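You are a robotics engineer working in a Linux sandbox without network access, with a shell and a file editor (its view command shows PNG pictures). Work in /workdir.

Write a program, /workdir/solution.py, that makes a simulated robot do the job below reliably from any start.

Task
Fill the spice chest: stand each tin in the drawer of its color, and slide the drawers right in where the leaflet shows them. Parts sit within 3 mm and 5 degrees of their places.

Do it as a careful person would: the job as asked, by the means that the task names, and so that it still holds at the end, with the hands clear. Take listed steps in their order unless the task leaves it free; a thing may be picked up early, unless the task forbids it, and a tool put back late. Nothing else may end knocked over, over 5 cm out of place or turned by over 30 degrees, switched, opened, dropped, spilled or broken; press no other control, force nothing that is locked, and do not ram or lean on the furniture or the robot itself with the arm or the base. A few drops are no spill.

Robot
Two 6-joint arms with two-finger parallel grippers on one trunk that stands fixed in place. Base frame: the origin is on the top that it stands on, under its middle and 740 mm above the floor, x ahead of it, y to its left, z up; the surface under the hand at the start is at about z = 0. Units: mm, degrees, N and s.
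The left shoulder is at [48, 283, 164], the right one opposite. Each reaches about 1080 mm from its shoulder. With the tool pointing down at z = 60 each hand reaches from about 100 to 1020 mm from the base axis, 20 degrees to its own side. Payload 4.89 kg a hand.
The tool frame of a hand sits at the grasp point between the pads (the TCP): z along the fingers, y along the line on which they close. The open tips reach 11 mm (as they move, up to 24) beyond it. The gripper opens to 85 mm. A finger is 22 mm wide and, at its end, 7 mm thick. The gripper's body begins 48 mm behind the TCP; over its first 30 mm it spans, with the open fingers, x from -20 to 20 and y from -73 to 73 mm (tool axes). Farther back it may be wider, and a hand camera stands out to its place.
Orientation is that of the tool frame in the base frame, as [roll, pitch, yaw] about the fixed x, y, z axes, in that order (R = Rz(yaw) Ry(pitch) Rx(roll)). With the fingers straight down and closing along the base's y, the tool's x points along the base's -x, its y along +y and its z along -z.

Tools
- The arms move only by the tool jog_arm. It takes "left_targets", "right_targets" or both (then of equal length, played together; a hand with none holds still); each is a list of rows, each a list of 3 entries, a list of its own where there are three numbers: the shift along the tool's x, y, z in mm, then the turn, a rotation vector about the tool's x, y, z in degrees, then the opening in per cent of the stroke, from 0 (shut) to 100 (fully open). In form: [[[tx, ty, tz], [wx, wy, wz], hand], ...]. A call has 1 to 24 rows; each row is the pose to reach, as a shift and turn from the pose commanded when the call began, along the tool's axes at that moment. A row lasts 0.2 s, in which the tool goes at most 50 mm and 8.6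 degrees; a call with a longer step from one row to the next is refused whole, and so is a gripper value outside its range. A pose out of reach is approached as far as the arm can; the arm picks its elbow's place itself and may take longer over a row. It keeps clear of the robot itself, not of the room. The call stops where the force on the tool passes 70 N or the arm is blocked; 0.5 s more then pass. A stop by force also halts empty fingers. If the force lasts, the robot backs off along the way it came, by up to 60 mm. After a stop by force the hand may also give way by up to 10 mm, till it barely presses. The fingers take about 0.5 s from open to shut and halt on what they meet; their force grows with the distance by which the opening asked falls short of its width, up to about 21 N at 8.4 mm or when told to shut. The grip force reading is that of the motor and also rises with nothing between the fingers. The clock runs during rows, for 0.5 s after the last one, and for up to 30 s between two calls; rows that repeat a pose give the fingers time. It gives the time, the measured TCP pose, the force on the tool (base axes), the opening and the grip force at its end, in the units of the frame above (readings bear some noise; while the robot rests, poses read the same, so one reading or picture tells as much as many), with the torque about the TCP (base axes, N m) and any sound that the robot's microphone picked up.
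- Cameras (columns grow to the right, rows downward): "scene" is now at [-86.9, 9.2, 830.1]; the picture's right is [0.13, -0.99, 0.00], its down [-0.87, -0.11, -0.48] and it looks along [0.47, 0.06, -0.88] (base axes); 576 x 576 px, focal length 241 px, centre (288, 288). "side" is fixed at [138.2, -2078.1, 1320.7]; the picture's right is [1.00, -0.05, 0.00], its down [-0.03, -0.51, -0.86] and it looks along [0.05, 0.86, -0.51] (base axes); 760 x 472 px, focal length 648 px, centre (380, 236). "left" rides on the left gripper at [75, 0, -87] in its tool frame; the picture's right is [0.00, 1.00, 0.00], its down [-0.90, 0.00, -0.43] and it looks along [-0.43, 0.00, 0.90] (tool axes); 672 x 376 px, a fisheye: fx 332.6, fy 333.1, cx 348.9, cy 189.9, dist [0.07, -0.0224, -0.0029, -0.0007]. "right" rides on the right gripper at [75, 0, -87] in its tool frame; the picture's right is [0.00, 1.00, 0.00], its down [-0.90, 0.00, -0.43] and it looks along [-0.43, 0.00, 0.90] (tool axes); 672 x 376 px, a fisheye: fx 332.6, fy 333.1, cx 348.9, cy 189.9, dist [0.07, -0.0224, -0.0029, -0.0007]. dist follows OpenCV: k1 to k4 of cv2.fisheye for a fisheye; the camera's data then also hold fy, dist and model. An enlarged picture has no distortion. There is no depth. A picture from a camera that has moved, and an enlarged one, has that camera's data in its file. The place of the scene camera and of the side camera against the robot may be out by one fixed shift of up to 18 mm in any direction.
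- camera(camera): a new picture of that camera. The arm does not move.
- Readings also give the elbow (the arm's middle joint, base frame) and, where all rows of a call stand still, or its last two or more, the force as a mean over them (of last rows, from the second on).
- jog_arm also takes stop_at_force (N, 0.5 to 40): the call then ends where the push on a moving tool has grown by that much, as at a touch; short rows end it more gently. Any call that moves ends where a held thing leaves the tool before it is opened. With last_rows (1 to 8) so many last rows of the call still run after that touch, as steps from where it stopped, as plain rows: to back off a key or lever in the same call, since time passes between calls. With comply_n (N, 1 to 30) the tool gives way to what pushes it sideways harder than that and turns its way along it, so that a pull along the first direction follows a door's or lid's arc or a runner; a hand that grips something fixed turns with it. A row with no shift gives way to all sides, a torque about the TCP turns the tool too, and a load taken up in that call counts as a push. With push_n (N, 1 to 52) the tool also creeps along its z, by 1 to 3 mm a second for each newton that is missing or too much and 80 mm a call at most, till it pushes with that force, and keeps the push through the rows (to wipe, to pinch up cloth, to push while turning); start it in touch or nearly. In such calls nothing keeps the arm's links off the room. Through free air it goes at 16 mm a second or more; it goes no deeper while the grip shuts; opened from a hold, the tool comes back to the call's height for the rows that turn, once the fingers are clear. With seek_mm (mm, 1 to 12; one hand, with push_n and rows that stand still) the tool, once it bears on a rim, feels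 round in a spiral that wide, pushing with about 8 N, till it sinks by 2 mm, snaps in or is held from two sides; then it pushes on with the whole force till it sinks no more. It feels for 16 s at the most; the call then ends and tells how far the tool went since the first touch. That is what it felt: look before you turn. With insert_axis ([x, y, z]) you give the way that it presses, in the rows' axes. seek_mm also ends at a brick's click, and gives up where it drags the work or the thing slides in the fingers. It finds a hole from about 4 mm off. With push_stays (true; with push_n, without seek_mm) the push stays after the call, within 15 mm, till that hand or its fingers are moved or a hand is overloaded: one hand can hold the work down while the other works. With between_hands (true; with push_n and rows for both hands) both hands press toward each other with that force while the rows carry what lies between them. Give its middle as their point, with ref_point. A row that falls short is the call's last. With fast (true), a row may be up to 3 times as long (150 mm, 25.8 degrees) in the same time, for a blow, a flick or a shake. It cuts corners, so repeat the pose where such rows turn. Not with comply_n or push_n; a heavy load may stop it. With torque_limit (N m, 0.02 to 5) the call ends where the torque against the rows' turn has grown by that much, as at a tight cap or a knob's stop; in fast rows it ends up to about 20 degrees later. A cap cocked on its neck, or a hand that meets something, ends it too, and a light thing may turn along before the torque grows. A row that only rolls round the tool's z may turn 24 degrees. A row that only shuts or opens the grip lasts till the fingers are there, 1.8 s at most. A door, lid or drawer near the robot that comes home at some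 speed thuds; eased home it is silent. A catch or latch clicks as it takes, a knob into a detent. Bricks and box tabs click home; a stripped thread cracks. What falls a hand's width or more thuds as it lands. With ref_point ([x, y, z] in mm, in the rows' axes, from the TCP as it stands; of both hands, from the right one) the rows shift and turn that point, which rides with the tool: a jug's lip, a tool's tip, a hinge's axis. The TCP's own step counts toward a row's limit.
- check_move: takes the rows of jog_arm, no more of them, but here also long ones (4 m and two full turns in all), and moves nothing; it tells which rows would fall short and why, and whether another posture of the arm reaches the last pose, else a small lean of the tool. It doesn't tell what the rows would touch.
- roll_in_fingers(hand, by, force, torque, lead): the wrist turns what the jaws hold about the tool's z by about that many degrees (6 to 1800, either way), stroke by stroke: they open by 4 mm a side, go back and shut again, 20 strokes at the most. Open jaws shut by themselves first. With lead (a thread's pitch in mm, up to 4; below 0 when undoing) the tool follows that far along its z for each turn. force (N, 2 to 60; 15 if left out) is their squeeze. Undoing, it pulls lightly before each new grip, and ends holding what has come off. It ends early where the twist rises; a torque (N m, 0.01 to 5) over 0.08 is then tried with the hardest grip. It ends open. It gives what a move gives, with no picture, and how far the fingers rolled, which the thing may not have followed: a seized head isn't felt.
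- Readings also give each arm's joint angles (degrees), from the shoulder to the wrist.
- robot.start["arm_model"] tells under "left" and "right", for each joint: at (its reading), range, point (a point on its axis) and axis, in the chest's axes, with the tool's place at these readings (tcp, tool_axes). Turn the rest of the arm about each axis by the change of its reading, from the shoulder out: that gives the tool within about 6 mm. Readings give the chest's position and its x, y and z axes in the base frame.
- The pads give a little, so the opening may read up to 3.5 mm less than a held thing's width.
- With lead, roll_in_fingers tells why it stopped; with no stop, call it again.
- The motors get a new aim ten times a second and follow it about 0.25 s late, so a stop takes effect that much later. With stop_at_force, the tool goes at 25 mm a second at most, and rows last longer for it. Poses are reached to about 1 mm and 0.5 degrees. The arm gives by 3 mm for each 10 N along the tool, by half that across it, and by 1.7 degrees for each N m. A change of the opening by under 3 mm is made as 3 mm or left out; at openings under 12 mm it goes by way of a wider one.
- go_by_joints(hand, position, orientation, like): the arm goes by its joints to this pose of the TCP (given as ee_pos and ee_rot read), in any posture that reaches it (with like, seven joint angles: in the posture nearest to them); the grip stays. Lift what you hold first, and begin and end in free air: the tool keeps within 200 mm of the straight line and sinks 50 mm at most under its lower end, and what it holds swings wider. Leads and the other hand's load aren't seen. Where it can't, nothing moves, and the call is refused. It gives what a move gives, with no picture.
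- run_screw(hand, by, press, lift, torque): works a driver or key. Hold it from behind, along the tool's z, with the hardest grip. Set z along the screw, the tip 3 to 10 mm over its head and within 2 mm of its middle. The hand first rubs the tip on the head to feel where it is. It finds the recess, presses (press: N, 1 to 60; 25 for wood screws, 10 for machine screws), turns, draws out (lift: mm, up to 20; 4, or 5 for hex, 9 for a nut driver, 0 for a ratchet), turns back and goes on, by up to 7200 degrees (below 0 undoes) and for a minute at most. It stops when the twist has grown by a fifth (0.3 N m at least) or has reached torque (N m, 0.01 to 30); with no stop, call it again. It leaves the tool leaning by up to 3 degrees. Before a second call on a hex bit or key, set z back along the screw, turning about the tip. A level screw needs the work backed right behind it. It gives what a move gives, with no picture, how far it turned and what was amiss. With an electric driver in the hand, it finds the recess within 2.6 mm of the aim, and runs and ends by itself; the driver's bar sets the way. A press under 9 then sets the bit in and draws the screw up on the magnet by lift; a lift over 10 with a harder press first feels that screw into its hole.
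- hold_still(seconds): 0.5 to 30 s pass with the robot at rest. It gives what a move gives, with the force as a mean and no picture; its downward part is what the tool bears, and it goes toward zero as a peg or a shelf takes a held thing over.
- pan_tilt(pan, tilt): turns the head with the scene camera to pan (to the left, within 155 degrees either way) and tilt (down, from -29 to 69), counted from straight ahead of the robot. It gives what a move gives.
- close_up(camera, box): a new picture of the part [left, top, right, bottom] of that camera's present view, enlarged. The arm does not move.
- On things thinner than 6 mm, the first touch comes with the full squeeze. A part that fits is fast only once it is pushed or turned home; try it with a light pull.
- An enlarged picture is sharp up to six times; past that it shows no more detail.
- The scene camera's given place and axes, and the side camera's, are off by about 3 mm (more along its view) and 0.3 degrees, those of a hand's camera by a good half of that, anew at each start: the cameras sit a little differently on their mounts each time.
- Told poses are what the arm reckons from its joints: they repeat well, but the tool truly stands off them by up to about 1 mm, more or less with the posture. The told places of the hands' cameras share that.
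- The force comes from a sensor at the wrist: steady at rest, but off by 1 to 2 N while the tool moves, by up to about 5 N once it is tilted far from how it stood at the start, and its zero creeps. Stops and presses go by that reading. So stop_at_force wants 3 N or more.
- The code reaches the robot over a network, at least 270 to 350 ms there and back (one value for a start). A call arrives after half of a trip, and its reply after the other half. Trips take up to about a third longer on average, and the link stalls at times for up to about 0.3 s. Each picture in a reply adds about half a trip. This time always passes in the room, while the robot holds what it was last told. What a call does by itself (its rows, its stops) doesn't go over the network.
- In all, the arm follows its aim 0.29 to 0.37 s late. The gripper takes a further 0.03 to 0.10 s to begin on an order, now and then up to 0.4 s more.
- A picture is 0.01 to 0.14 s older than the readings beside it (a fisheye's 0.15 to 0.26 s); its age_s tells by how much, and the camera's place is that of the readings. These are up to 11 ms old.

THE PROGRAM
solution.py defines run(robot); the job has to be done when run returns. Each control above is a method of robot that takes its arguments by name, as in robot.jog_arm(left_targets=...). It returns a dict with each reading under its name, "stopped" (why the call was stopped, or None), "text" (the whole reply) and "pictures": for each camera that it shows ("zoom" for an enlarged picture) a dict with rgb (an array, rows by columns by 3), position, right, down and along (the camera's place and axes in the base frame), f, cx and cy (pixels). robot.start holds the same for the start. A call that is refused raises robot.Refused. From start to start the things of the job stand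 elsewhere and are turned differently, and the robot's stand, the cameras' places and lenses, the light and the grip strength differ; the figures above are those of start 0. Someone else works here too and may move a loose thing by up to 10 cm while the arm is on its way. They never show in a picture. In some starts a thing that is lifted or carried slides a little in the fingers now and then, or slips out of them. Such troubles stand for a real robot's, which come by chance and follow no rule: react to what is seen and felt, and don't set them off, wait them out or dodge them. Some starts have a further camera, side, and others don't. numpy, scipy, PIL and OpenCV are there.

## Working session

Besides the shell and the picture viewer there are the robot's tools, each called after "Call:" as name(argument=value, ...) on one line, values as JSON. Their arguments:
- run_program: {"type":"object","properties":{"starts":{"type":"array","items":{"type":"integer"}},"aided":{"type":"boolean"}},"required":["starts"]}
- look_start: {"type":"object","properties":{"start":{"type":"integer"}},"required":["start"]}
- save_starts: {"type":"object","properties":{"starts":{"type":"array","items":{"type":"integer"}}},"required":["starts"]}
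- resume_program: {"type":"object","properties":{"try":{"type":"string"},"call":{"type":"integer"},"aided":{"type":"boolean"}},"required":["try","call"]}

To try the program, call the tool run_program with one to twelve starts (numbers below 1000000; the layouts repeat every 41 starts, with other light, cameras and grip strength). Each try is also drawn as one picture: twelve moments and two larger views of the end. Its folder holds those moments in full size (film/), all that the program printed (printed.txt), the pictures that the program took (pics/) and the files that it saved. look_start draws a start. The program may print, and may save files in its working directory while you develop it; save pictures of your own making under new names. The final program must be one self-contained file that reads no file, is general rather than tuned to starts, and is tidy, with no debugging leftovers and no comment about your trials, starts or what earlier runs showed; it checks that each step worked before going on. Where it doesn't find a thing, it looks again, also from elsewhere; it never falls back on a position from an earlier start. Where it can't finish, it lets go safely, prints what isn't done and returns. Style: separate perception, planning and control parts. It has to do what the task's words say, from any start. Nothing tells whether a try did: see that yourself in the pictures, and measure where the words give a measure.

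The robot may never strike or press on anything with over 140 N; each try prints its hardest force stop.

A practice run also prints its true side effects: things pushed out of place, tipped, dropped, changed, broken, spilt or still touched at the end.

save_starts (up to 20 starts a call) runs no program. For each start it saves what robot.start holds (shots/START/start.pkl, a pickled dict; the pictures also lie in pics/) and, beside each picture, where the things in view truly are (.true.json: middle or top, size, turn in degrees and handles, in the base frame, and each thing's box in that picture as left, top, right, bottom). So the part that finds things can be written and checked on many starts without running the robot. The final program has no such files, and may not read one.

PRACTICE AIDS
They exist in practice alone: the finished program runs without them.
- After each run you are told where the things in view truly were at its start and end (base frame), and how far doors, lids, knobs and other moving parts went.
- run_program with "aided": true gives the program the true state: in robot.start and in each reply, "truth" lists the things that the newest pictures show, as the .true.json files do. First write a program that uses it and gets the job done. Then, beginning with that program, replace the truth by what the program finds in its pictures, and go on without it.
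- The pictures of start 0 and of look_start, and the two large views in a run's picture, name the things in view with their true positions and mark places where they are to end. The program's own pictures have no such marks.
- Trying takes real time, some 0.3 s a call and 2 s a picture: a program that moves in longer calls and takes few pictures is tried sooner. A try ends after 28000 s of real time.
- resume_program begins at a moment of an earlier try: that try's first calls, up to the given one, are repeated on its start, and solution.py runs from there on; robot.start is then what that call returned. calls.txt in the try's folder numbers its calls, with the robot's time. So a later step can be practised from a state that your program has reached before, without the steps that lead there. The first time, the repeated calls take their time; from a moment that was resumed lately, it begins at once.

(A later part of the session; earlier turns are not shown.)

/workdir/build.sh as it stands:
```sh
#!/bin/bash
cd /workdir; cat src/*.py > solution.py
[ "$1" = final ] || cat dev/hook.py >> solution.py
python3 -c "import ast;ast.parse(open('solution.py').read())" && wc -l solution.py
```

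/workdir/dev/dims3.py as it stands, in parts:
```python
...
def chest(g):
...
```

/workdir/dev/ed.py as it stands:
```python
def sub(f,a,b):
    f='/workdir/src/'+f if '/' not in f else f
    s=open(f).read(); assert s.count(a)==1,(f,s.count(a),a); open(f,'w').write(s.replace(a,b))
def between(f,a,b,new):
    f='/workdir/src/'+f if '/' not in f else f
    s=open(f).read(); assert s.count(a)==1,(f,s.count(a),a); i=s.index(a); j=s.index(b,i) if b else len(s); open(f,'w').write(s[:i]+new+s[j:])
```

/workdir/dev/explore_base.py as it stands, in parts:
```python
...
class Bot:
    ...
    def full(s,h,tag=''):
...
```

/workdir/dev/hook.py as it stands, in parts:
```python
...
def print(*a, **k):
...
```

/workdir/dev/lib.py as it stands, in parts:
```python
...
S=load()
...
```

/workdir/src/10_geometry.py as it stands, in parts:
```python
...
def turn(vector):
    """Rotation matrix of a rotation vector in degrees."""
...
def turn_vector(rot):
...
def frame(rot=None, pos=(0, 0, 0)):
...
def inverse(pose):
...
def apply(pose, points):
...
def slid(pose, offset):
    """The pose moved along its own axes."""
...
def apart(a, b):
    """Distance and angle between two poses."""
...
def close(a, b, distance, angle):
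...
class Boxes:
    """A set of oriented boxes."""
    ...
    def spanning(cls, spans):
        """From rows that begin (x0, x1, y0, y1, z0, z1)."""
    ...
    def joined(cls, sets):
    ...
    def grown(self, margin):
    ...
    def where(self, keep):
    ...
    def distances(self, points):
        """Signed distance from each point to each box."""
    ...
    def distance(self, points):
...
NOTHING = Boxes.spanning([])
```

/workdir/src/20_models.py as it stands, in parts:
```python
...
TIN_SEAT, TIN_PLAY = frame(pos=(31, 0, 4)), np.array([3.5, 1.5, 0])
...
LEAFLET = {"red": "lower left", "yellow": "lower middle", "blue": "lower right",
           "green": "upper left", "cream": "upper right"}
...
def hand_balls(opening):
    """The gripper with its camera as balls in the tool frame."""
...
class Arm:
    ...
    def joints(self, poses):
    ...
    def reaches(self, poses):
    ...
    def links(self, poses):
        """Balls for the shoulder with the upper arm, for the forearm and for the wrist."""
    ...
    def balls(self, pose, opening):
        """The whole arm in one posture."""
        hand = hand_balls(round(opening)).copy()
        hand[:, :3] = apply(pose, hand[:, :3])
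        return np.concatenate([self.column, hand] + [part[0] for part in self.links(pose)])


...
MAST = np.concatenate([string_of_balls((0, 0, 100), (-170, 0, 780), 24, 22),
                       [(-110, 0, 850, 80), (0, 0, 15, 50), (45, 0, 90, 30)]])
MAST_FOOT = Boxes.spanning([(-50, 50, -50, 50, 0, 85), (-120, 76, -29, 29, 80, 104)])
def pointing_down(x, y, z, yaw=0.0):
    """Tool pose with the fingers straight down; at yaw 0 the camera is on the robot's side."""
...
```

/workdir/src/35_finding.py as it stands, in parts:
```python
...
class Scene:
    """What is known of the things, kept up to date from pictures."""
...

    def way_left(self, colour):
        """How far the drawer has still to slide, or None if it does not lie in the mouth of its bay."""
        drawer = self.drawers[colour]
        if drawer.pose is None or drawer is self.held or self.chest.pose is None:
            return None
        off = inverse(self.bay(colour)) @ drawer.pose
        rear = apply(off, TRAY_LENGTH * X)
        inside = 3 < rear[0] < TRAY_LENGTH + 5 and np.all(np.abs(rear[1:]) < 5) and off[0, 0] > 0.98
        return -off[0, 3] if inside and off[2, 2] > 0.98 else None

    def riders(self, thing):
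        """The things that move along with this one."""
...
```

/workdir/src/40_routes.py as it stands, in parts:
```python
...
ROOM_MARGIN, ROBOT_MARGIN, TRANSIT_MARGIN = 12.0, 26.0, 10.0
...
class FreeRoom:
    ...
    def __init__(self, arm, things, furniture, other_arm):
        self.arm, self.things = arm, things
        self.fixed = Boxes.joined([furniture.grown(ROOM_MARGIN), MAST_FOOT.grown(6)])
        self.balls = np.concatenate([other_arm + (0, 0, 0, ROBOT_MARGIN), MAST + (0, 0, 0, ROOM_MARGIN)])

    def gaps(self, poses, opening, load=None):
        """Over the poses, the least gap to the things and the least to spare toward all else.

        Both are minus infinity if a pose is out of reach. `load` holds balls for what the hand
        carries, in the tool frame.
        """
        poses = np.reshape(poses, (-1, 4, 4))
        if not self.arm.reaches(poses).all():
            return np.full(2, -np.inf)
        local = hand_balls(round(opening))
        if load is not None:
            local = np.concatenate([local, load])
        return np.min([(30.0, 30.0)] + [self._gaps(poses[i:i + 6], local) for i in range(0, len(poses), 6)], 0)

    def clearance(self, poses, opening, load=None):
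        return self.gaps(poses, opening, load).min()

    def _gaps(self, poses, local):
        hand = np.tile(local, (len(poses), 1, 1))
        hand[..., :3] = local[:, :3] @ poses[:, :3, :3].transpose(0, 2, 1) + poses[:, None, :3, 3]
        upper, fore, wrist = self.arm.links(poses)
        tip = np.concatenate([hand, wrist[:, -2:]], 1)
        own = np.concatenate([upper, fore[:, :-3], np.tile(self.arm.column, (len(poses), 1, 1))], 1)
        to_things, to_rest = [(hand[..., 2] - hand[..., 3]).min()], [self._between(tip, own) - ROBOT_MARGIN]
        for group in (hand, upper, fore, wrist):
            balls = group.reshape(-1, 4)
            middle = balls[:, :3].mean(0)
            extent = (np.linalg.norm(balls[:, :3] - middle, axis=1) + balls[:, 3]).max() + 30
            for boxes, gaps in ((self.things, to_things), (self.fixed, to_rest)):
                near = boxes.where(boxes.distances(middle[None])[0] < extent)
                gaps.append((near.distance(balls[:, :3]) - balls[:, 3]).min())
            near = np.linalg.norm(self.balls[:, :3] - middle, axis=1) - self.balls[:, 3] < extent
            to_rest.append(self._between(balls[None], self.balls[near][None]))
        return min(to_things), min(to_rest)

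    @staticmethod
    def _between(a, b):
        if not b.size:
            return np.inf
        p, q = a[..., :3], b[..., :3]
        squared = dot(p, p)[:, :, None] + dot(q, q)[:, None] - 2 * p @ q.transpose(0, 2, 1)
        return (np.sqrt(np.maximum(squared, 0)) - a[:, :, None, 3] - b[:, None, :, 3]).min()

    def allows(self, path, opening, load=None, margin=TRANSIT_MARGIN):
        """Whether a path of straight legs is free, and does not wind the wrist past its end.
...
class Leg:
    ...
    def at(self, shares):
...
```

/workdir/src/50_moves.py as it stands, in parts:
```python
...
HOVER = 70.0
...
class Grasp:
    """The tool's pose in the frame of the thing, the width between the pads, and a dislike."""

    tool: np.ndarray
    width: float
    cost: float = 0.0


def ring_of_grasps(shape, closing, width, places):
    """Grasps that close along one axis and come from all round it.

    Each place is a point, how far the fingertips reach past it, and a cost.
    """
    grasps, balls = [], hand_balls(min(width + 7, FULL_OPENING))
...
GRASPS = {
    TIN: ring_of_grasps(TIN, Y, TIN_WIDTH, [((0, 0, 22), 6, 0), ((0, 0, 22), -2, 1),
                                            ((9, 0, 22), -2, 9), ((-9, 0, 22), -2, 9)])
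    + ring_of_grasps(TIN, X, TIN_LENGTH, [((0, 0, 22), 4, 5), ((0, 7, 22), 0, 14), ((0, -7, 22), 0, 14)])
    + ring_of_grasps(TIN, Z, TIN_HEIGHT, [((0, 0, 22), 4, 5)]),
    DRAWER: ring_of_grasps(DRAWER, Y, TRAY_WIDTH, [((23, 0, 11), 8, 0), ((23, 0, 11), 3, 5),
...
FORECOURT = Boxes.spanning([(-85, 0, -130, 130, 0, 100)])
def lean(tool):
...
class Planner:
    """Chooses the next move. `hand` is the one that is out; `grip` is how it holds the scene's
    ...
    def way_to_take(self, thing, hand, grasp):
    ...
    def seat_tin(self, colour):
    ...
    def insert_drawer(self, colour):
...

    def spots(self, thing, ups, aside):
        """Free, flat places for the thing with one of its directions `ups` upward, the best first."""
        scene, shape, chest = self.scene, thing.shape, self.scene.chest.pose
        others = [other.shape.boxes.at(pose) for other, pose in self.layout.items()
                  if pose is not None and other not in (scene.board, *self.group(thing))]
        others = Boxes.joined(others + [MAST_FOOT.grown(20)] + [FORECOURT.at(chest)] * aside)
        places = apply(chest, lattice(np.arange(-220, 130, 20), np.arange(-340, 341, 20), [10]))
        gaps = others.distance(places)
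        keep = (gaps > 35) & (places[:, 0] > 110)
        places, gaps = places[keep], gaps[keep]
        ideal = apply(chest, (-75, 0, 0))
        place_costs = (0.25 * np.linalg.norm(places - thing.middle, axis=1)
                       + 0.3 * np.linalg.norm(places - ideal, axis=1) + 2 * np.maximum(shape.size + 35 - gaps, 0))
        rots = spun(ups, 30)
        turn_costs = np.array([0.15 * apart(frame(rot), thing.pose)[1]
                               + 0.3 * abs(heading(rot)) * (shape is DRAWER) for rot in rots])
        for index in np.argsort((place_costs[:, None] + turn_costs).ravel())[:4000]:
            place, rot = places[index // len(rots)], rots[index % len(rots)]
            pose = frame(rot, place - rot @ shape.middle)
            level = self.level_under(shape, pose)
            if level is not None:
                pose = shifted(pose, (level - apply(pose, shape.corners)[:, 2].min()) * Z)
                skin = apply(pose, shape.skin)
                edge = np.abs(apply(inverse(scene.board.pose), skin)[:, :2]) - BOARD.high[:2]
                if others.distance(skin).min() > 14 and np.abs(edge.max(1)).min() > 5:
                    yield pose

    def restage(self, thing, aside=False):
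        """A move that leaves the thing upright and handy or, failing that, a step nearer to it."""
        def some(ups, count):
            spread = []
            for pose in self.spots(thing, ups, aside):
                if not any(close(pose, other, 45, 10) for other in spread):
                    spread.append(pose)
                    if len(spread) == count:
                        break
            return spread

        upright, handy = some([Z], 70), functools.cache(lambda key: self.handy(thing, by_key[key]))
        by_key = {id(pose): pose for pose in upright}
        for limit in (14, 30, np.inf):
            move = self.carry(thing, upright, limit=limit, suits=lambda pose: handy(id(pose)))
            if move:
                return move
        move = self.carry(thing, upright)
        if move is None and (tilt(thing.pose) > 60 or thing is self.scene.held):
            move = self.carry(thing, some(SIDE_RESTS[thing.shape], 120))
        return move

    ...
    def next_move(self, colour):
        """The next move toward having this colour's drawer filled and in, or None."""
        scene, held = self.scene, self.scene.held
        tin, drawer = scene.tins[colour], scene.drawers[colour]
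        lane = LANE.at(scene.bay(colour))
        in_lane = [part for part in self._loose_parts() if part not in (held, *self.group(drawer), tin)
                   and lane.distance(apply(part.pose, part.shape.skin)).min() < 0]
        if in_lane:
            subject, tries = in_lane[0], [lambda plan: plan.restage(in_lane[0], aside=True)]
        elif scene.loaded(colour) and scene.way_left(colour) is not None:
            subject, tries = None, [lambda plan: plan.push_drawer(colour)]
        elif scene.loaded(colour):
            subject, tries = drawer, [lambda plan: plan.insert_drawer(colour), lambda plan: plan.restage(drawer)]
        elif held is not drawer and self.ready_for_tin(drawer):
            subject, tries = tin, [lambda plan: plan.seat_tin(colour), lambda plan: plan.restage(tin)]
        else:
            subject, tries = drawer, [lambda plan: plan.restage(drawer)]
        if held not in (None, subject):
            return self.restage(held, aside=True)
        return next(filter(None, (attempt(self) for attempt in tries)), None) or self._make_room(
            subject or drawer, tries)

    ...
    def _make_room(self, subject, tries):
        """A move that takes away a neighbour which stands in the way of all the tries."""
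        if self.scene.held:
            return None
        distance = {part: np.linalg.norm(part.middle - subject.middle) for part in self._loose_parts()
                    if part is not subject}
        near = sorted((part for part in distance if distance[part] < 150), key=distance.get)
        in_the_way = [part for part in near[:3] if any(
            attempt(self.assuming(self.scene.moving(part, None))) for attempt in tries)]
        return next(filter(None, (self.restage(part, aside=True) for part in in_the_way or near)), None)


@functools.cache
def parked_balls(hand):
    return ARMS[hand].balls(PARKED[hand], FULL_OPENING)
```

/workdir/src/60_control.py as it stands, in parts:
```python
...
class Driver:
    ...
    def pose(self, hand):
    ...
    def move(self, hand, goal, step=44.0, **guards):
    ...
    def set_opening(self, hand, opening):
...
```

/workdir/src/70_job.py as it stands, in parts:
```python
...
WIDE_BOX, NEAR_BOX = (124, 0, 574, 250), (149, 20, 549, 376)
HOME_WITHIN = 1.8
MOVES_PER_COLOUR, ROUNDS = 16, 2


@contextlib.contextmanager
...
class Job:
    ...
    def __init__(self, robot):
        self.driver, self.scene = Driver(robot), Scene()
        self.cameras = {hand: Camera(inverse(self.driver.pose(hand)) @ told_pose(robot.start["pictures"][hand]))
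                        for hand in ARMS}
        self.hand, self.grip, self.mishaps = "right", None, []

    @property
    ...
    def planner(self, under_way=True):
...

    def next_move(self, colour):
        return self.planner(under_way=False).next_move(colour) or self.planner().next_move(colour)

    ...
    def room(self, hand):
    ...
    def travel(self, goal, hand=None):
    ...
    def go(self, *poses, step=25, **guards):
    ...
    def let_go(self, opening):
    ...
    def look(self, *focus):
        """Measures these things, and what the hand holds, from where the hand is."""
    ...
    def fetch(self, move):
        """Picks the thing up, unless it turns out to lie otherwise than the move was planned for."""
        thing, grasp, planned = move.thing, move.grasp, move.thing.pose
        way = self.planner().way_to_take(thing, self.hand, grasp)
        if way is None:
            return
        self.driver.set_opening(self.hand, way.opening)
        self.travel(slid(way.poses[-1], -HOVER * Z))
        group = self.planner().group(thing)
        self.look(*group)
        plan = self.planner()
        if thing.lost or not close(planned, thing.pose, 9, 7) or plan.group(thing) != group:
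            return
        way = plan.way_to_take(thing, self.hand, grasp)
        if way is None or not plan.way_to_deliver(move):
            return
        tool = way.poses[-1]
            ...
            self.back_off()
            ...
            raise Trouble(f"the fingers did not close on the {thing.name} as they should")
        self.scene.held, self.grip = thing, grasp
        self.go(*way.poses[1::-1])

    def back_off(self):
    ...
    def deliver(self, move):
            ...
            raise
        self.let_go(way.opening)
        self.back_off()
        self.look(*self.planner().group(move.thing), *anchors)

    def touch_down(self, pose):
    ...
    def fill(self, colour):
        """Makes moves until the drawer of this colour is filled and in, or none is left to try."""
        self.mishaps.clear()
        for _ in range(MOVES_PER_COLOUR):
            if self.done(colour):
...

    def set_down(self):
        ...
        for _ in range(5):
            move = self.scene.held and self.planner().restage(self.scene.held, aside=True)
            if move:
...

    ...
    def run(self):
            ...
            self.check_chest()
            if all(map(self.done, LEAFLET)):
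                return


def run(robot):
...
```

View /tmp/o.png

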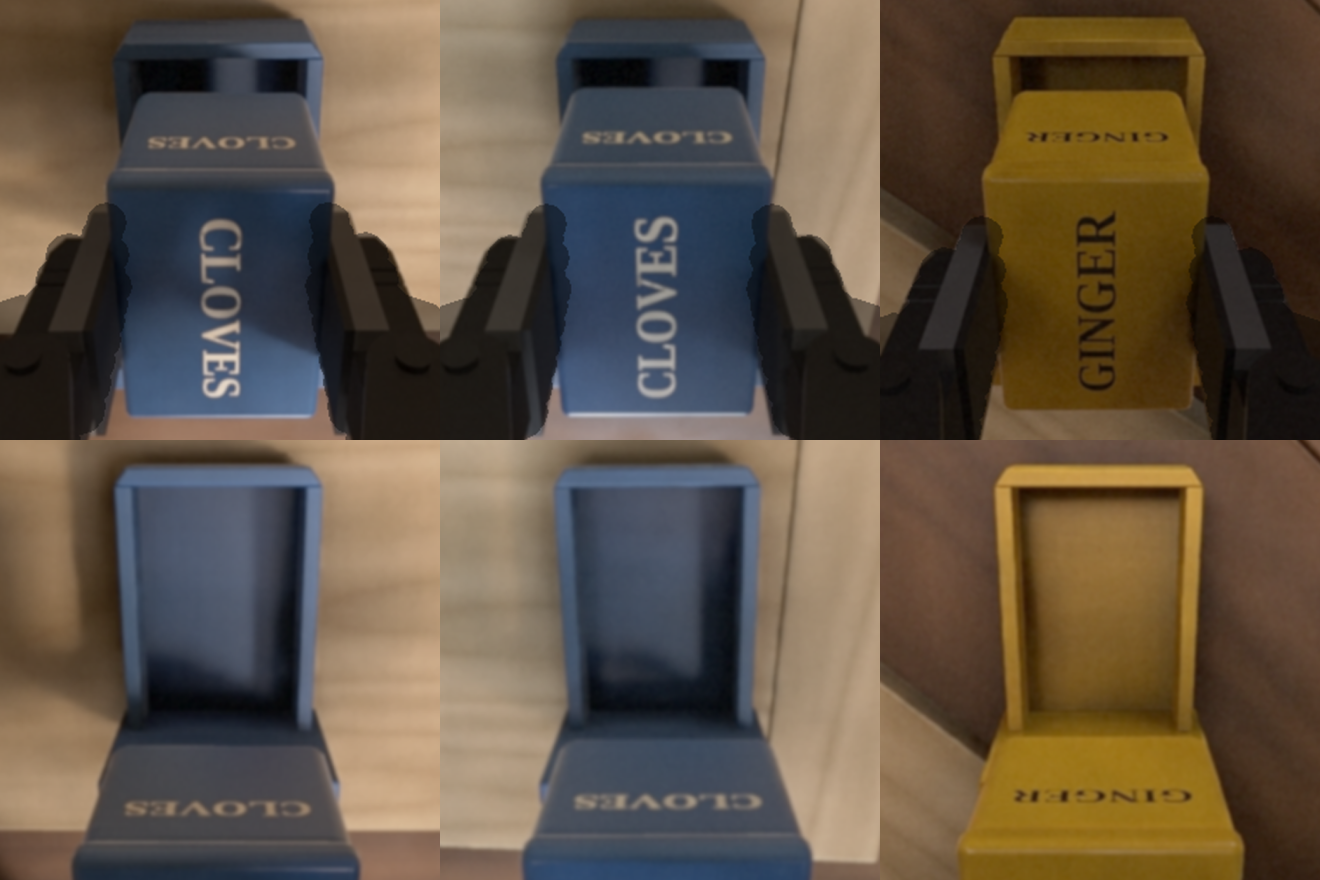

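View /tmp/p.png

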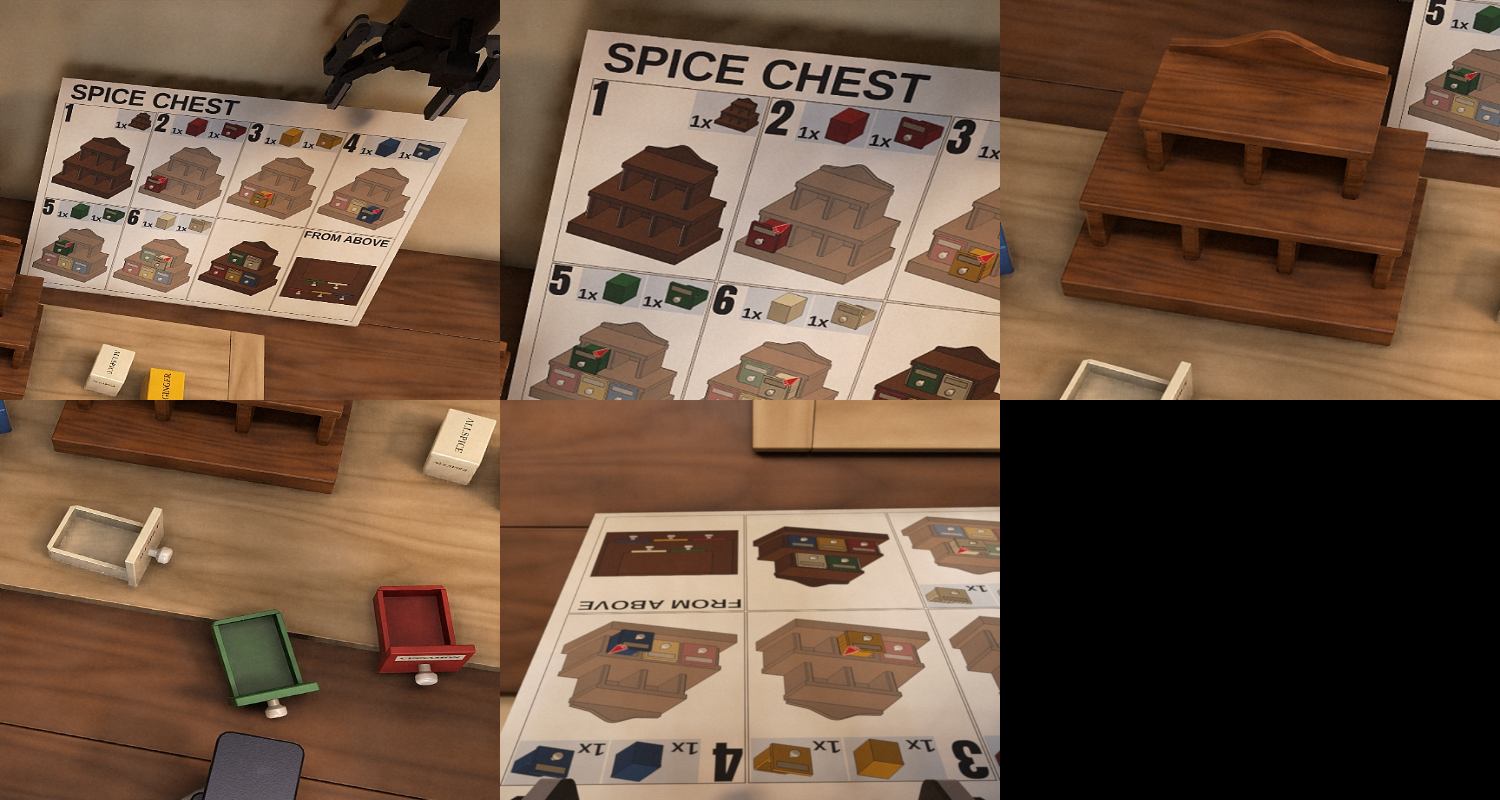

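```bash
cd /workdir && cat /tmp/s1.txt | cut -c1-170 | grep -v " OK" ; grep -c " OK" /tmp/s1.txt; python3 - <<'E'
import sys; sys.path.insert(0,'dev')
from ed import *
f='35_finding.py'
sub(f,'''    def way_left(self, colour):''','''    def off_centre(self, colour):
        """How far a tin stands from the middle of its drawer's tray."""
        return apart(self.drawers[colour].pose @ TIN_SEAT, self.tins[colour].pose)[0]

    def way_left(self, colour):''')
f='50_moves.py'
sub(f,'''    def next_move(self, colour):
        """The next move toward having this colour's drawer filled and in, or None."""''','''    def next_move(self, colour, play):
        """The next move toward having this colour's drawer filled and in, or None.

        A tin that stands more than `play` off the middle of its tray is stood there again.
        """''')
sub(f,'''            subject, tries = drawer, [lambda plan: plan.insert_drawer(colour), lambda plan: plan.restage(drawer)]
''','''            subject, tries = drawer, [lambda plan: plan.insert_drawer(colour), lambda plan: plan.restage(drawer)]
            if held is None and scene.off_centre(colour) > play:
                tries.insert(0, lambda plan: plan.seat_tin(colour))
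''')
f='70_job.py'
sub(f,'''        return self.planner(under_way=False).next_move(colour) or self.planner().next_move(colour)''','''        return (self.planner(under_way=False).next_move(colour, self.play)
                or self.planner().next_move(colour, self.play))''')
sub(f,'''        self.hand, self.grip, self.mishaps = "right", None, []
''','''        self.hand, self.grip = "right", None
        self.mishaps, self.play = [], FIRST_PLAY
''')
sub(f,'HOME_WITHIN = 1.8\n','''HOME_WITHIN = 1.8
# How far a tin may stand off the middle of its tray; each new attempt is judged a little more mildly.
FIRST_PLAY, MORE_PLAY = 1.4, 0.4
''')
sub(f,'''        self.mishaps.clear()
''','''        self.mishaps, self.play = [], FIRST_PLAY
''')
sub(f,'''        self.let_go(way.opening)
        self.back_off()
        self.look(*self''','''        self.let_go(way.opening)
        self.play += MORE_PLAY * (move.anchor in self.scene.parts)
        self.back_off()
        self.look(*self''')
between(f,'''        thing, grasp, planned = move.thing''','''        way = plan.way_to_take''','''        thing, grasp, planned = move.thing, move.grasp, move.thing.pose
        way = self.planner().way_to_take(thing, self.hand, grasp)
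        if way is None:
            return
        self.driver.set_opening(self.hand, way.opening)
        self.travel(slid(way.poses[-1], -HOVER * Z))
        group, load = self.planner().group(thing), self.load_of(thing)
        self.look(*group)
        plan = self.planner()
        if thing.lost or not close(planned, thing.pose, 9, 7) or self.load_of(thing) not in (load, "centred"):
            return
''')
sub(f,'''        self.scene.held, self.grip = thing, grasp
        self.go(*way.poses[1::-1])
''','''        self.scene.held, self.grip = thing, grasp.as_taken(inverse(thing.pose) @ self.tool)
        self.go(*way.poses[1::-1])

    def load_of(self, thing):
        """Whether a thing is empty, or has a tin in it that is centred or off centre."""
        if not self.scene.riders(thing):
            return "empty"
        return "off centre" if self.scene.off_centre(thing.colour) > self.play else "centred"
''')
sub('50_moves.py','''    cost: float = 0.0

''','''    cost: float = 0.0

    def as_taken(self, tool):
        """The grasp of a hand that shut at `tool`; the pads draw the thing square between them."""
        off = inverse(self.tool) @ tool
        return Grasp(self.tool @ frame(turn(turn_vector(off[:3, :3]) * Y), off[:3, 3] * (1, 0, 1)), self.width)

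''')
sub(f,'''            if all(map(self.done, LEAFLET)):
                return
''','''            if all(map(self.done, LEAFLET)):
                break
        self.travel(self.scene.chest.pose @ pointing_down(-80, 0, 330))
''')
E
./build.sh; python3 dev/sim.py 19 0 | cut -c1-200
```

```text
   4 No way was found to go on with the green drawer.
4 FAIL 7 s calls 205 pics 57 stage:rdR stage:gdR(w50,c5,l15) stage:cdR
   18 No way was found to go on with the blue drawer.
18 FAIL 8 s calls 215 pics 62 stage:rdR(w50,c5,l15) stage:ydL(w50,c5,l0) stage:gdL stage:cdL
   25 No way was found to go on with the green drawer.
25 FAIL 5 s calls 216 pics 62 stage:cdR stage:rdR stage:gdR stage:bdR(w50,c5,l30)
   33 No way was found to go on with the yellow drawer.
33 FAIL 11 s calls 237 pics 66 stage:gtR stage:btR stage:gdR stage:bdL seat:gtL(w38,c1,l15) stage:cdL
   35 No way was found to go on with the green drawer.
35 FAIL 6 s calls 216 pics 62 stage:ydR stage:gdR stage:bdL stage:cdL
36 FAIL 22 s calls 290 pics 85 stage:cdR(w7,c12,l0) stage:gtR stage:gtR stage:gtR stage:gtR stage:gtR stage:gtR stage:gtR stage:gtR stage:gdR(w7,c12,l0) seat:gtR(w38,c9,l
34
2209 solution.py
19 OK 5 s calls 229 pics 63 stage:gdR stage:cdR
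0 OK 5 s calls 250 pics 68 stage:bdL stage:gdL seat:gtL(w38,c1,l30) stage:cdL
```

```bash
cd /workdir && cat dev/d2.py dev/why.py dev/top.py
```

```text
import sys; sys.path.insert(0,'/workdir/dev')
from sim import *
from top import top
S.MOVES_PER_COLOUR=5
ims=[]
for n in map(int,sys.argv[1:]):
    j=SimJob(n); fill=j.fill
    def f(c):
        fill(c)
        if not j.done(c): raise KeyboardInterrupt(c)
    j.fill=f
    try: j.go_all(); print(n,'OK')
    except KeyboardInterrupt as e:
        c=e.args[0]; print(n,c,j.hand,j.scene.drawers[c].middle.round(),j.scene.tins[c].middle.round(),j.log[-4:])
        im=top(j.scene,.62); cv2.putText(im,f'{n} {c}',(5,20),0,.6,(255,255,255)); ims.append(im)
        pickle.dump(({t.name:t.pose for t in j.scene.things},c,j.hand),open(f'/tmp/state{n}.pkl','wb'))
if ims: cv2.imwrite('/tmp/top.png',grid(ims,2))
import numpy as np
def why(S,room,T,op,load=None):
    if np.isnan(room.arm.joints(T)).any(): return print("nan")
    h=S.hand_balls(op).copy(); h[:,:3]=S.apply(T,h[:,:3]); u,f,w=[x[0] for x in room.arm.links(T)]
    o=['q',room.arm.joints(T)[0].round()]
    for n,g in (('hand',h),('upper',u),('fore',f),('wrist',w)):
        D=room.boxes.distances(g[:,:3])-g[:,3:]; i,j=np.unravel_index(D.argmin(),D.shape)
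        o+=[n,round(D.min()),room.boxes.centre[j].round(),round(room._between(g[None],room.balls[None]))]
    tip=np.concatenate([h,w[-2:]]); own=np.concatenate([u,f[:-3],room.arm.column])
    print(*o,'self',round(room._between(tip[None],own[None])))
"top-down sketch of a scene"
from lib import *
BGR={'red':(40,40,220),'yellow':(0,210,230),'blue':(220,100,30),'green':(40,170,40),'cream':(190,220,235),'wood':(40,70,120),'board':(140,170,190)}
def top(scene,k=.8):
    im=np.full((int(560*k),int(1100*k),3),70,np.uint8)
    P=lambda p:np.round(np.stack([(600-p[...,1])*k,(540-p[...,0])*k],-1)).astype(np.int32)
    for th in scene.things:
        if th.pose is None: continue
        B=th.shape.boxes.at(th.pose)
        for c,a,h in zip(B.centre,B.axes,B.half):
            o=cv2.convexHull(P(c+(h*S.lattice(*[(-1,1)]*3))@a.T)); cv2.fillConvexPoly(im,o,BGR[th.colour]); cv2.polylines(im,[o],True,(0,0,0))
        if th in scene.parts and S.tilt(th.pose)>2: cv2.putText(im,str(round(S.tilt(th.pose))),tuple(P(th.middle)),0,.45,(255,255,255))
    for a in S.ARMS.values(): cv2.circle(im,tuple(P(a.base)),int(79*k),(200,200,200),1)
    cv2.rectangle(im,tuple(P(np.array([50,50,0]))),tuple(P(np.array([-50,-50,0]))),(200,200,200),1)
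    return im
```

```bash
cd /workdir && sed -i 's/^S.MOVES_PER_COLOUR=5/S.MOVES_PER_COLOUR=6; S.OVERSHOOT=0/' dev/d2.py && cat > dev/why.py <<'E'
import numpy as np
def why(S,room,T,op,load=None):
    if not room.arm.reaches(T)[0]: return 'reach '+str(room.arm.joints(T)[0].round())
    h=S.hand_balls(round(op)).copy(); h[:,:3]=S.apply(T,h[:,:3]); u,f,w=[x[0] for x in room.arm.links(T)]
    o=[]
    for n,g in (('hand',h),('upper',u),('fore',f),('wrist',w)):
        for k,B in (('thing',room.things),('fixed',room.fixed)):
            D=B.distances(g[:,:3])-g[:,3:]; i,j=np.unravel_index(D.argmin(),D.shape); o.append((D.min(),f'{n}-{k}{B.centre[j].round()}'))
        D=np.linalg.norm(g[:,None,:3]-room.balls[None,:,:3],axis=2)-g[:,3:]-room.balls[:,3]; i,j=np.unravel_index(D.argmin(),D.shape); o.append((D.min(),f'{n}-robot{room.balls[j,:3].round()}'))
    tip=np.concatenate([h,w[-2:]]); own=np.concatenate([u,f[:-3],room.arm.column])
    o.append((room._between(tip[None],own[None])-S.ROBOT_MARGIN,'self'))
    return ' '.join(f'{n}:{d:.0f}' for d,n in sorted(o)[:2])
E
python3 dev/d2.py 4 18 25 33 35 36
```

```text
No way was found to go on with the green drawer.
4 green right [250.  60.  42.] [161. 361.  22.] ['seat:btR', 'ins:bdR', 'Pr', 'stage:gdR(w50,c5,l15)']
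No way was found to go on with the blue drawer.
18 blue left [ 172. -368.   38.] [344. 164.  36.] ['stage:ydL(w50,c5,l0)', 'seat:ytL', 'ins:ydL', 'Pl']
No way was found to go on with the green drawer.
25 green left [ 250. -120.   42.] [161. 353.  22.] ['stage:bdR(w50,c5,l30)', 'seat:btR', 'ins:bdL', 'Pl']
No way was found to go on with the yellow drawer.
33 yellow right [ 92. 288.  29.] [ 361. -153.   36.] ['ins:rdR', 'Pr', 'stage:gtR', 'stage:btR']
No way was found to go on with the green drawer.
35 green left [ 250. -170.   42.] [150. 324.  19.] ['stage:bdL', 'seat:btL', 'ins:bdL', 'Pl']
36 yellow right [101. 284.  29.] [ 336. -139.   36.] ['stage:gtR', 'stage:gtR', 'stage:gtR', 'stage:gtR']
```

View /tmp/top.png

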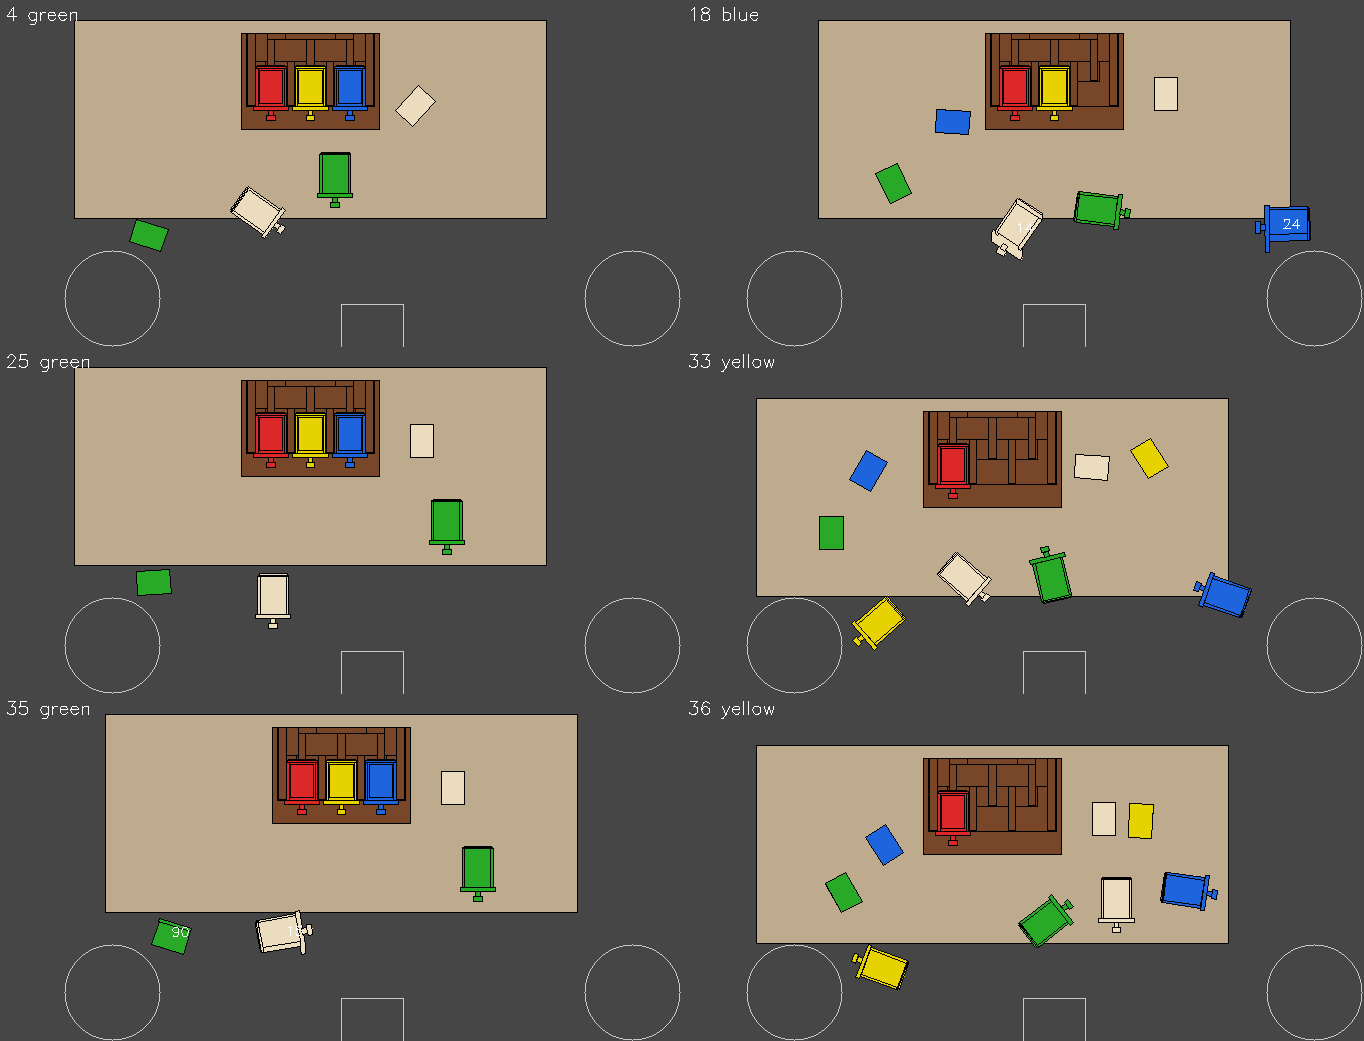

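```bash
cd /workdir && cat > dev/d6.py <<'E'
import sys; sys.path.insert(0,'/workdir/dev')
from sim import *
for a in sys.argv[1:]:
    n,kind=int(a[:-1]),a[-1]
    st,c,hand=pickle.load(open(f'/tmp/state{n}.pkl','rb')); sc=S.Scene()
    for t in sc.things: t.pose,t.lost=st[t.name],False
    sc.room_origin=sc.chest.pose[:3,3]*(1,1,0); th=(sc.tins if kind=='t' else sc.drawers)[c]; P=S.Planner(sc,hand,margin=0); out=[]
    for g in S.GRASPS[th.shape]:
        T=th.pose@g.tool
        if S.lean(T)>S.STEEPEST_LEAN: continue
        for h in S.ARMS:
            r=P.room(h); op=min(g.width+7,85); ps=[S.slid(T,-b*S.Z) for b in (0,12,25,45,70)]; cl=[r.clearance(p,op) for p in ps]; k=int(np.argmin(cl))
            out.append((cl[k],f'{h[0]} w{g.width:.0f} c{g.cost} lean{S.lean(T):.0f} k{k} '+why(S,r,ps[k],op)+f' access {P.way_to_take(th,h,g) is not None}'))
    print(n,th.name)
    for x in sorted(out,key=lambda x:-x[0])[:6]: print('    ',x[1])
E
python3 dev/d6.py 4t 18d 25t 33d 35t 36d
```

```text
4 green tin
     r w54 c14 lean15 k0 hand-thing[161. 361.  41.]:3 hand-robot[ 60. 420. 142.]:8 access False
     r w54 c14 lean30 k0 hand-thing[161. 361.  41.]:3 hand-robot[ 60. 420. 174.]:4 access False
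     l w54 c14 lean30 k0 hand-thing[161. 361.  41.]:3 self:10 access False
     r w54 c14 lean30 k0 hand-thing[161. 361.  41.]:3 hand-robot[ 60. 420.   0.]:12 access False
     l w54 c5 lean45 k0 hand-thing[161. 361.  41.]:3 self:5 access False
     r w54 c5 lean45 k0 hand-thing[161. 361.  41.]:3 hand-robot[ 60. 420.   0.]:5 access False
18 blue drawer
     l w7 c16 lean51 k0 hand-thing[ 172. -343.   38.]:3 hand-robot[  60. -420.    0.]:21 access False
     l w7 c16 lean51 k0 hand-thing[ 172. -343.   38.]:3 hand-robot[  60. -420.    0.]:21 access False
     r w7 c16 lean51 k0 hand-thing[ 172. -343.   38.]:3 self:20 access False
     l w7 c16 lean36 k0 hand-thing[ 172. -343.   38.]:3 hand-robot[  60. -420.    0.]:20 access False
     l w7 c16 lean36 k0 hand-thing[ 172. -343.   38.]:3 hand-robot[  60. -420.    0.]:20 access False
     l w7 c16 lean21 k1 hand-thing[ 172. -343.   38.]:3 hand-robot[  60. -420.  174.]:26 access False
25 green tin
     r w54 c14 lean45 k0 hand-thing[161. 353.  41.]:3 hand-robot[ 60. 420.   0.]:4 access False
     r w54 c14 lean45 k0 hand-thing[161. 353.  41.]:3 hand-robot[ 60. 420.   0.]:4 access False
     l w38 c9 lean45 k0 hand-thing[348. 100.   7.]:3 self:4 access False
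     r w38 c9 lean45 k0 hand-thing[348. 100.   7.]:3 hand-robot[ 60. 420.   0.]:4 access False
     l w38 c9 lean45 k0 hand-thing[348. 100.   7.]:3 self:4 access False
     r w38 c9 lean45 k0 hand-thing[348. 100.   7.]:3 hand-robot[ 60. 420.   0.]:4 access False
33 yellow drawer
     r w50 c5 lean15 k0 hand-thing[116. 296.  11.]:3 hand-robot[ 60. 420.   0.]:11 access False
     r w50 c5 lean30 k0 hand-thing[116. 296.  11.]:3 hand-robot[ 60. 420.   0.]:13 access False
     l w50 c5 lean30 k0 hand-thing[116. 296.  11.]:3 self:13 access False
     r w50 c5 lean30 k0 hand-thing[116. 296.  11.]:3 hand-robot[ 60. 420.   0.]:13 access False
     l w50 c5 lean45 k0 hand-thing[116. 296.  11.]:3 self:14 access False
     r w50 c5 lean45 k0 hand-thing[116. 296.  11.]:3 hand-robot[ 60. 420.   0.]:14 access False
35 green tin
     r w54 c5 lean15 k0 hand-thing[147. 325.  19.]:4 hand-robot[ 60. 420.   0.]:5 access False
     r w54 c14 lean15 k0 hand-thing[147. 325.  19.]:4 hand-robot[ 60. 420.   0.]:9 access False
     r w54 c14 lean30 k1 hand-thing[168. 318.  19.]:4 hand-robot[ 60. 420. 174.]:18 access False
     l w54 c14 lean30 k1 hand-thing[168. 318.  19.]:4 self:11 access False
     r w54 c14 lean30 k1 hand-thing[168. 318.  19.]:4 hand-robot[ 60. 420.   0.]:20 access False
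     r w54 c14 lean15 k2 hand-thing[168. 318.  19.]:3 hand-robot[ 60. 420.   0.]:18 access False
36 yellow drawer
     r w50 c12 lean0 k0 hand-thing[119. 267.  11.]:3 hand-robot[ 60. 420. 142.]:11 access True
     r w50 c16 lean0 k0 hand-thing[119. 267.  11.]:3 hand-robot[ 60. 420. 142.]:21 access True
     r w50 c12 lean15 k0 hand-thing[119. 267.  11.]:3 hand-robot[ 60. 420.   0.]:24 access True
     l w50 c12 lean30 k1 hand-thing[119. 267.  11.]:3 self:32 access True
     l w50 c12 lean30 k1 hand-thing[119. 267.  11.]:3 self:32 access True
     r w7 c16 lean15 k0 hand-thing[109. 307.  29.]:3 hand-robot[ 60. 420. 174.]:5 access True
```

```bash
cd /workdir && python3 - <<'E'
import sys; sys.path.insert(0,'dev')
from ed import *
f='40_routes.py'
between(f,'''        self.arm, self.things = arm, things''','''    @staticmethod
    def _between''','''        self.arm, self.things = arm, things
        self.fixed = Boxes.joined([furniture.grown(ROOM_MARGIN), MAST_FOOT.grown(6)])
        self.robot = np.concatenate([other_arm, MAST - (0, 0, 0, ROBOT_MARGIN - ROOM_MARGIN)])

    def gaps(self, poses, opening, load=None):
        """Over the poses, the least gap to the things and the least to spare toward all else.

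        Both are minus infinity if a pose is out of reach. `load` holds balls for what the hand
        carries, in the tool frame.
        """
        poses = np.reshape(poses, (-1, 4, 4))
        if not self.arm.reaches(poses).all():
            return np.full(2, -np.inf)
        return np.min([(30.0, 30.0)] + [self._gaps(poses[i:i + 6], opening, load)
                                        for i in range(0, len(poses), 6)], 0)

    def clearance(self, poses, opening, load=None):
        return self.gaps(poses, opening, load).min()

    def _gaps(self, poses, opening, load):
        hand = balls_at(poses, hand_balls(round(opening)))
        upper, fore, wrist = self.arm.links(poses)
        own = np.concatenate([upper, fore[:, :-3], np.tile(self.arm.column, (len(poses), 1, 1))], 1)
        gaps = [(np.inf, self._between(np.concatenate([hand, wrist[:, -2:]], 1), own) - ROBOT_MARGIN)]
        for part in (hand, upper, fore, wrist):
            things, fixed, robot = self._round(part.reshape(-1, 4))
            gaps.append((things, min(fixed, robot - ROBOT_MARGIN)))
        if load is not None:
            load = balls_at(poses, load)
            things, fixed, robot = self._round(load.reshape(-1, 4))
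            gaps.append((min(things, robot + 4, self._between(load, own) + 4), fixed))
        return np.min(gaps, 0)

    def _round(self, balls):
        """The gaps from these balls to the things or the top, to the furniture, and to the robot."""
        centres, radii = balls[:, :3], balls[:, 3]
        middle = centres.mean(0)
        extent = (np.linalg.norm(centres - middle, axis=1) + radii).max() + 30 + ROBOT_MARGIN
        things, fixed = (boxes.where(boxes.distances(middle[None])[0] < extent).distance(centres)
                         for boxes in (self.things, self.fixed))
        robot = self.robot[np.linalg.norm(self.robot[:, :3] - middle, axis=1) - self.robot[:, 3] < extent]
        return ((np.minimum(things, centres[:, 2]) - radii).min(), (fixed - radii).min(),
                self._between(balls[None], robot[None]))

''')
sub('20_models.py','''@functools.cache
def hand_balls''','''def balls_at(poses, balls):
    """Balls that are given in a frame, for each of some poses of that frame."""
    placed = np.tile(balls, (len(poses), 1, 1))
    placed[..., :3] = balls[:, :3] @ poses[:, :3, :3].transpose(0, 2, 1) + poses[:, None, :3, 3]
    return placed


@functools.cache
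def hand_balls''')
sub('20_models.py','''        hand = hand_balls(round(opening)).copy()
        hand[:, :3] = apply(pose, hand[:, :3])
        return np.concatenate([self.column, hand] + [part[0] for part in self.links(pose)])''','''        parts = [balls_at(pose[None], hand_balls(round(opening))), *self.links(pose)]
        return np.concatenate([self.column] + [part[0] for part in parts])''')
f='50_moves.py'
sub(f,'''    def spots(self, thing, ups, aside):
        """Free, flat places for the thing with one of its directions `ups` upward, the best first."""''','''    def spots(self, thing, ups, barred):
        """Free, flat places outside the `barred` boxes, the best first, with one of the thing's
        directions `ups` upward."""''')
sub(f,'''others + [MAST_FOOT.grown(20)] + [FORECOURT.at(chest)] * aside)''','''others + [MAST_FOOT.grown(20), barred])''')
sub(f,'''    def restage(self, thing, aside=False):''','''    def put_aside(self, thing, *boxes):
        return self.restage(thing, Boxes.joined([FORECOURT.at(self.scene.chest.pose), *boxes]))

    def restage(self, thing, barred=NOTHING):''')
sub(f,'self.spots(thing, ups, aside)','self.spots(thing, ups, barred)')
sub(f,'plan.restage(in_lane[0], aside=True)','plan.put_aside(in_lane[0])')
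sub(f,'self.restage(held, aside=True)','self.put_aside(held)')
sub(f,'''        return next(filter(None, (self.restage(part, aside=True) for part in in_the_way or near)), None)''','''        round_it = Boxes.spanning([(-110, 110) * 3]).at(frame(pos=subject.middle))
        return next(filter(None, (self.put_aside(part, round_it) for part in in_the_way or near)), None)''')
sub('70_job.py','restage(self.scene.held, aside=True)','put_aside(self.scene.held)')
sub('dev/why.py','''D=np.linalg.norm(g[:,None,:3]-room.balls[None,:,:3],axis=2)-g[:,3:]-room.balls[:,3]; i,j=np.unravel_index(D.argmin(),D.shape); o.append((D.min(),f'{n}-robot{room.balls[j,:3].round()}'))''','''D=np.linalg.norm(g[:,None,:3]-room.robot[None,:,:3],axis=2)-g[:,3:]-room.robot[:,3]-S.ROBOT_MARGIN; i,j=np.unravel_index(D.argmin(),D.shape); o.append((D.min(),f'{n}-robot{room.robot[j,:3].round()}'))''')
E
./build.sh; python3 dev/d2.py 4 18 25 33 35 36
```

```text
2225 solution.py
4 OK
18 OK
25 OK
33 OK
35 OK
36 OK
```

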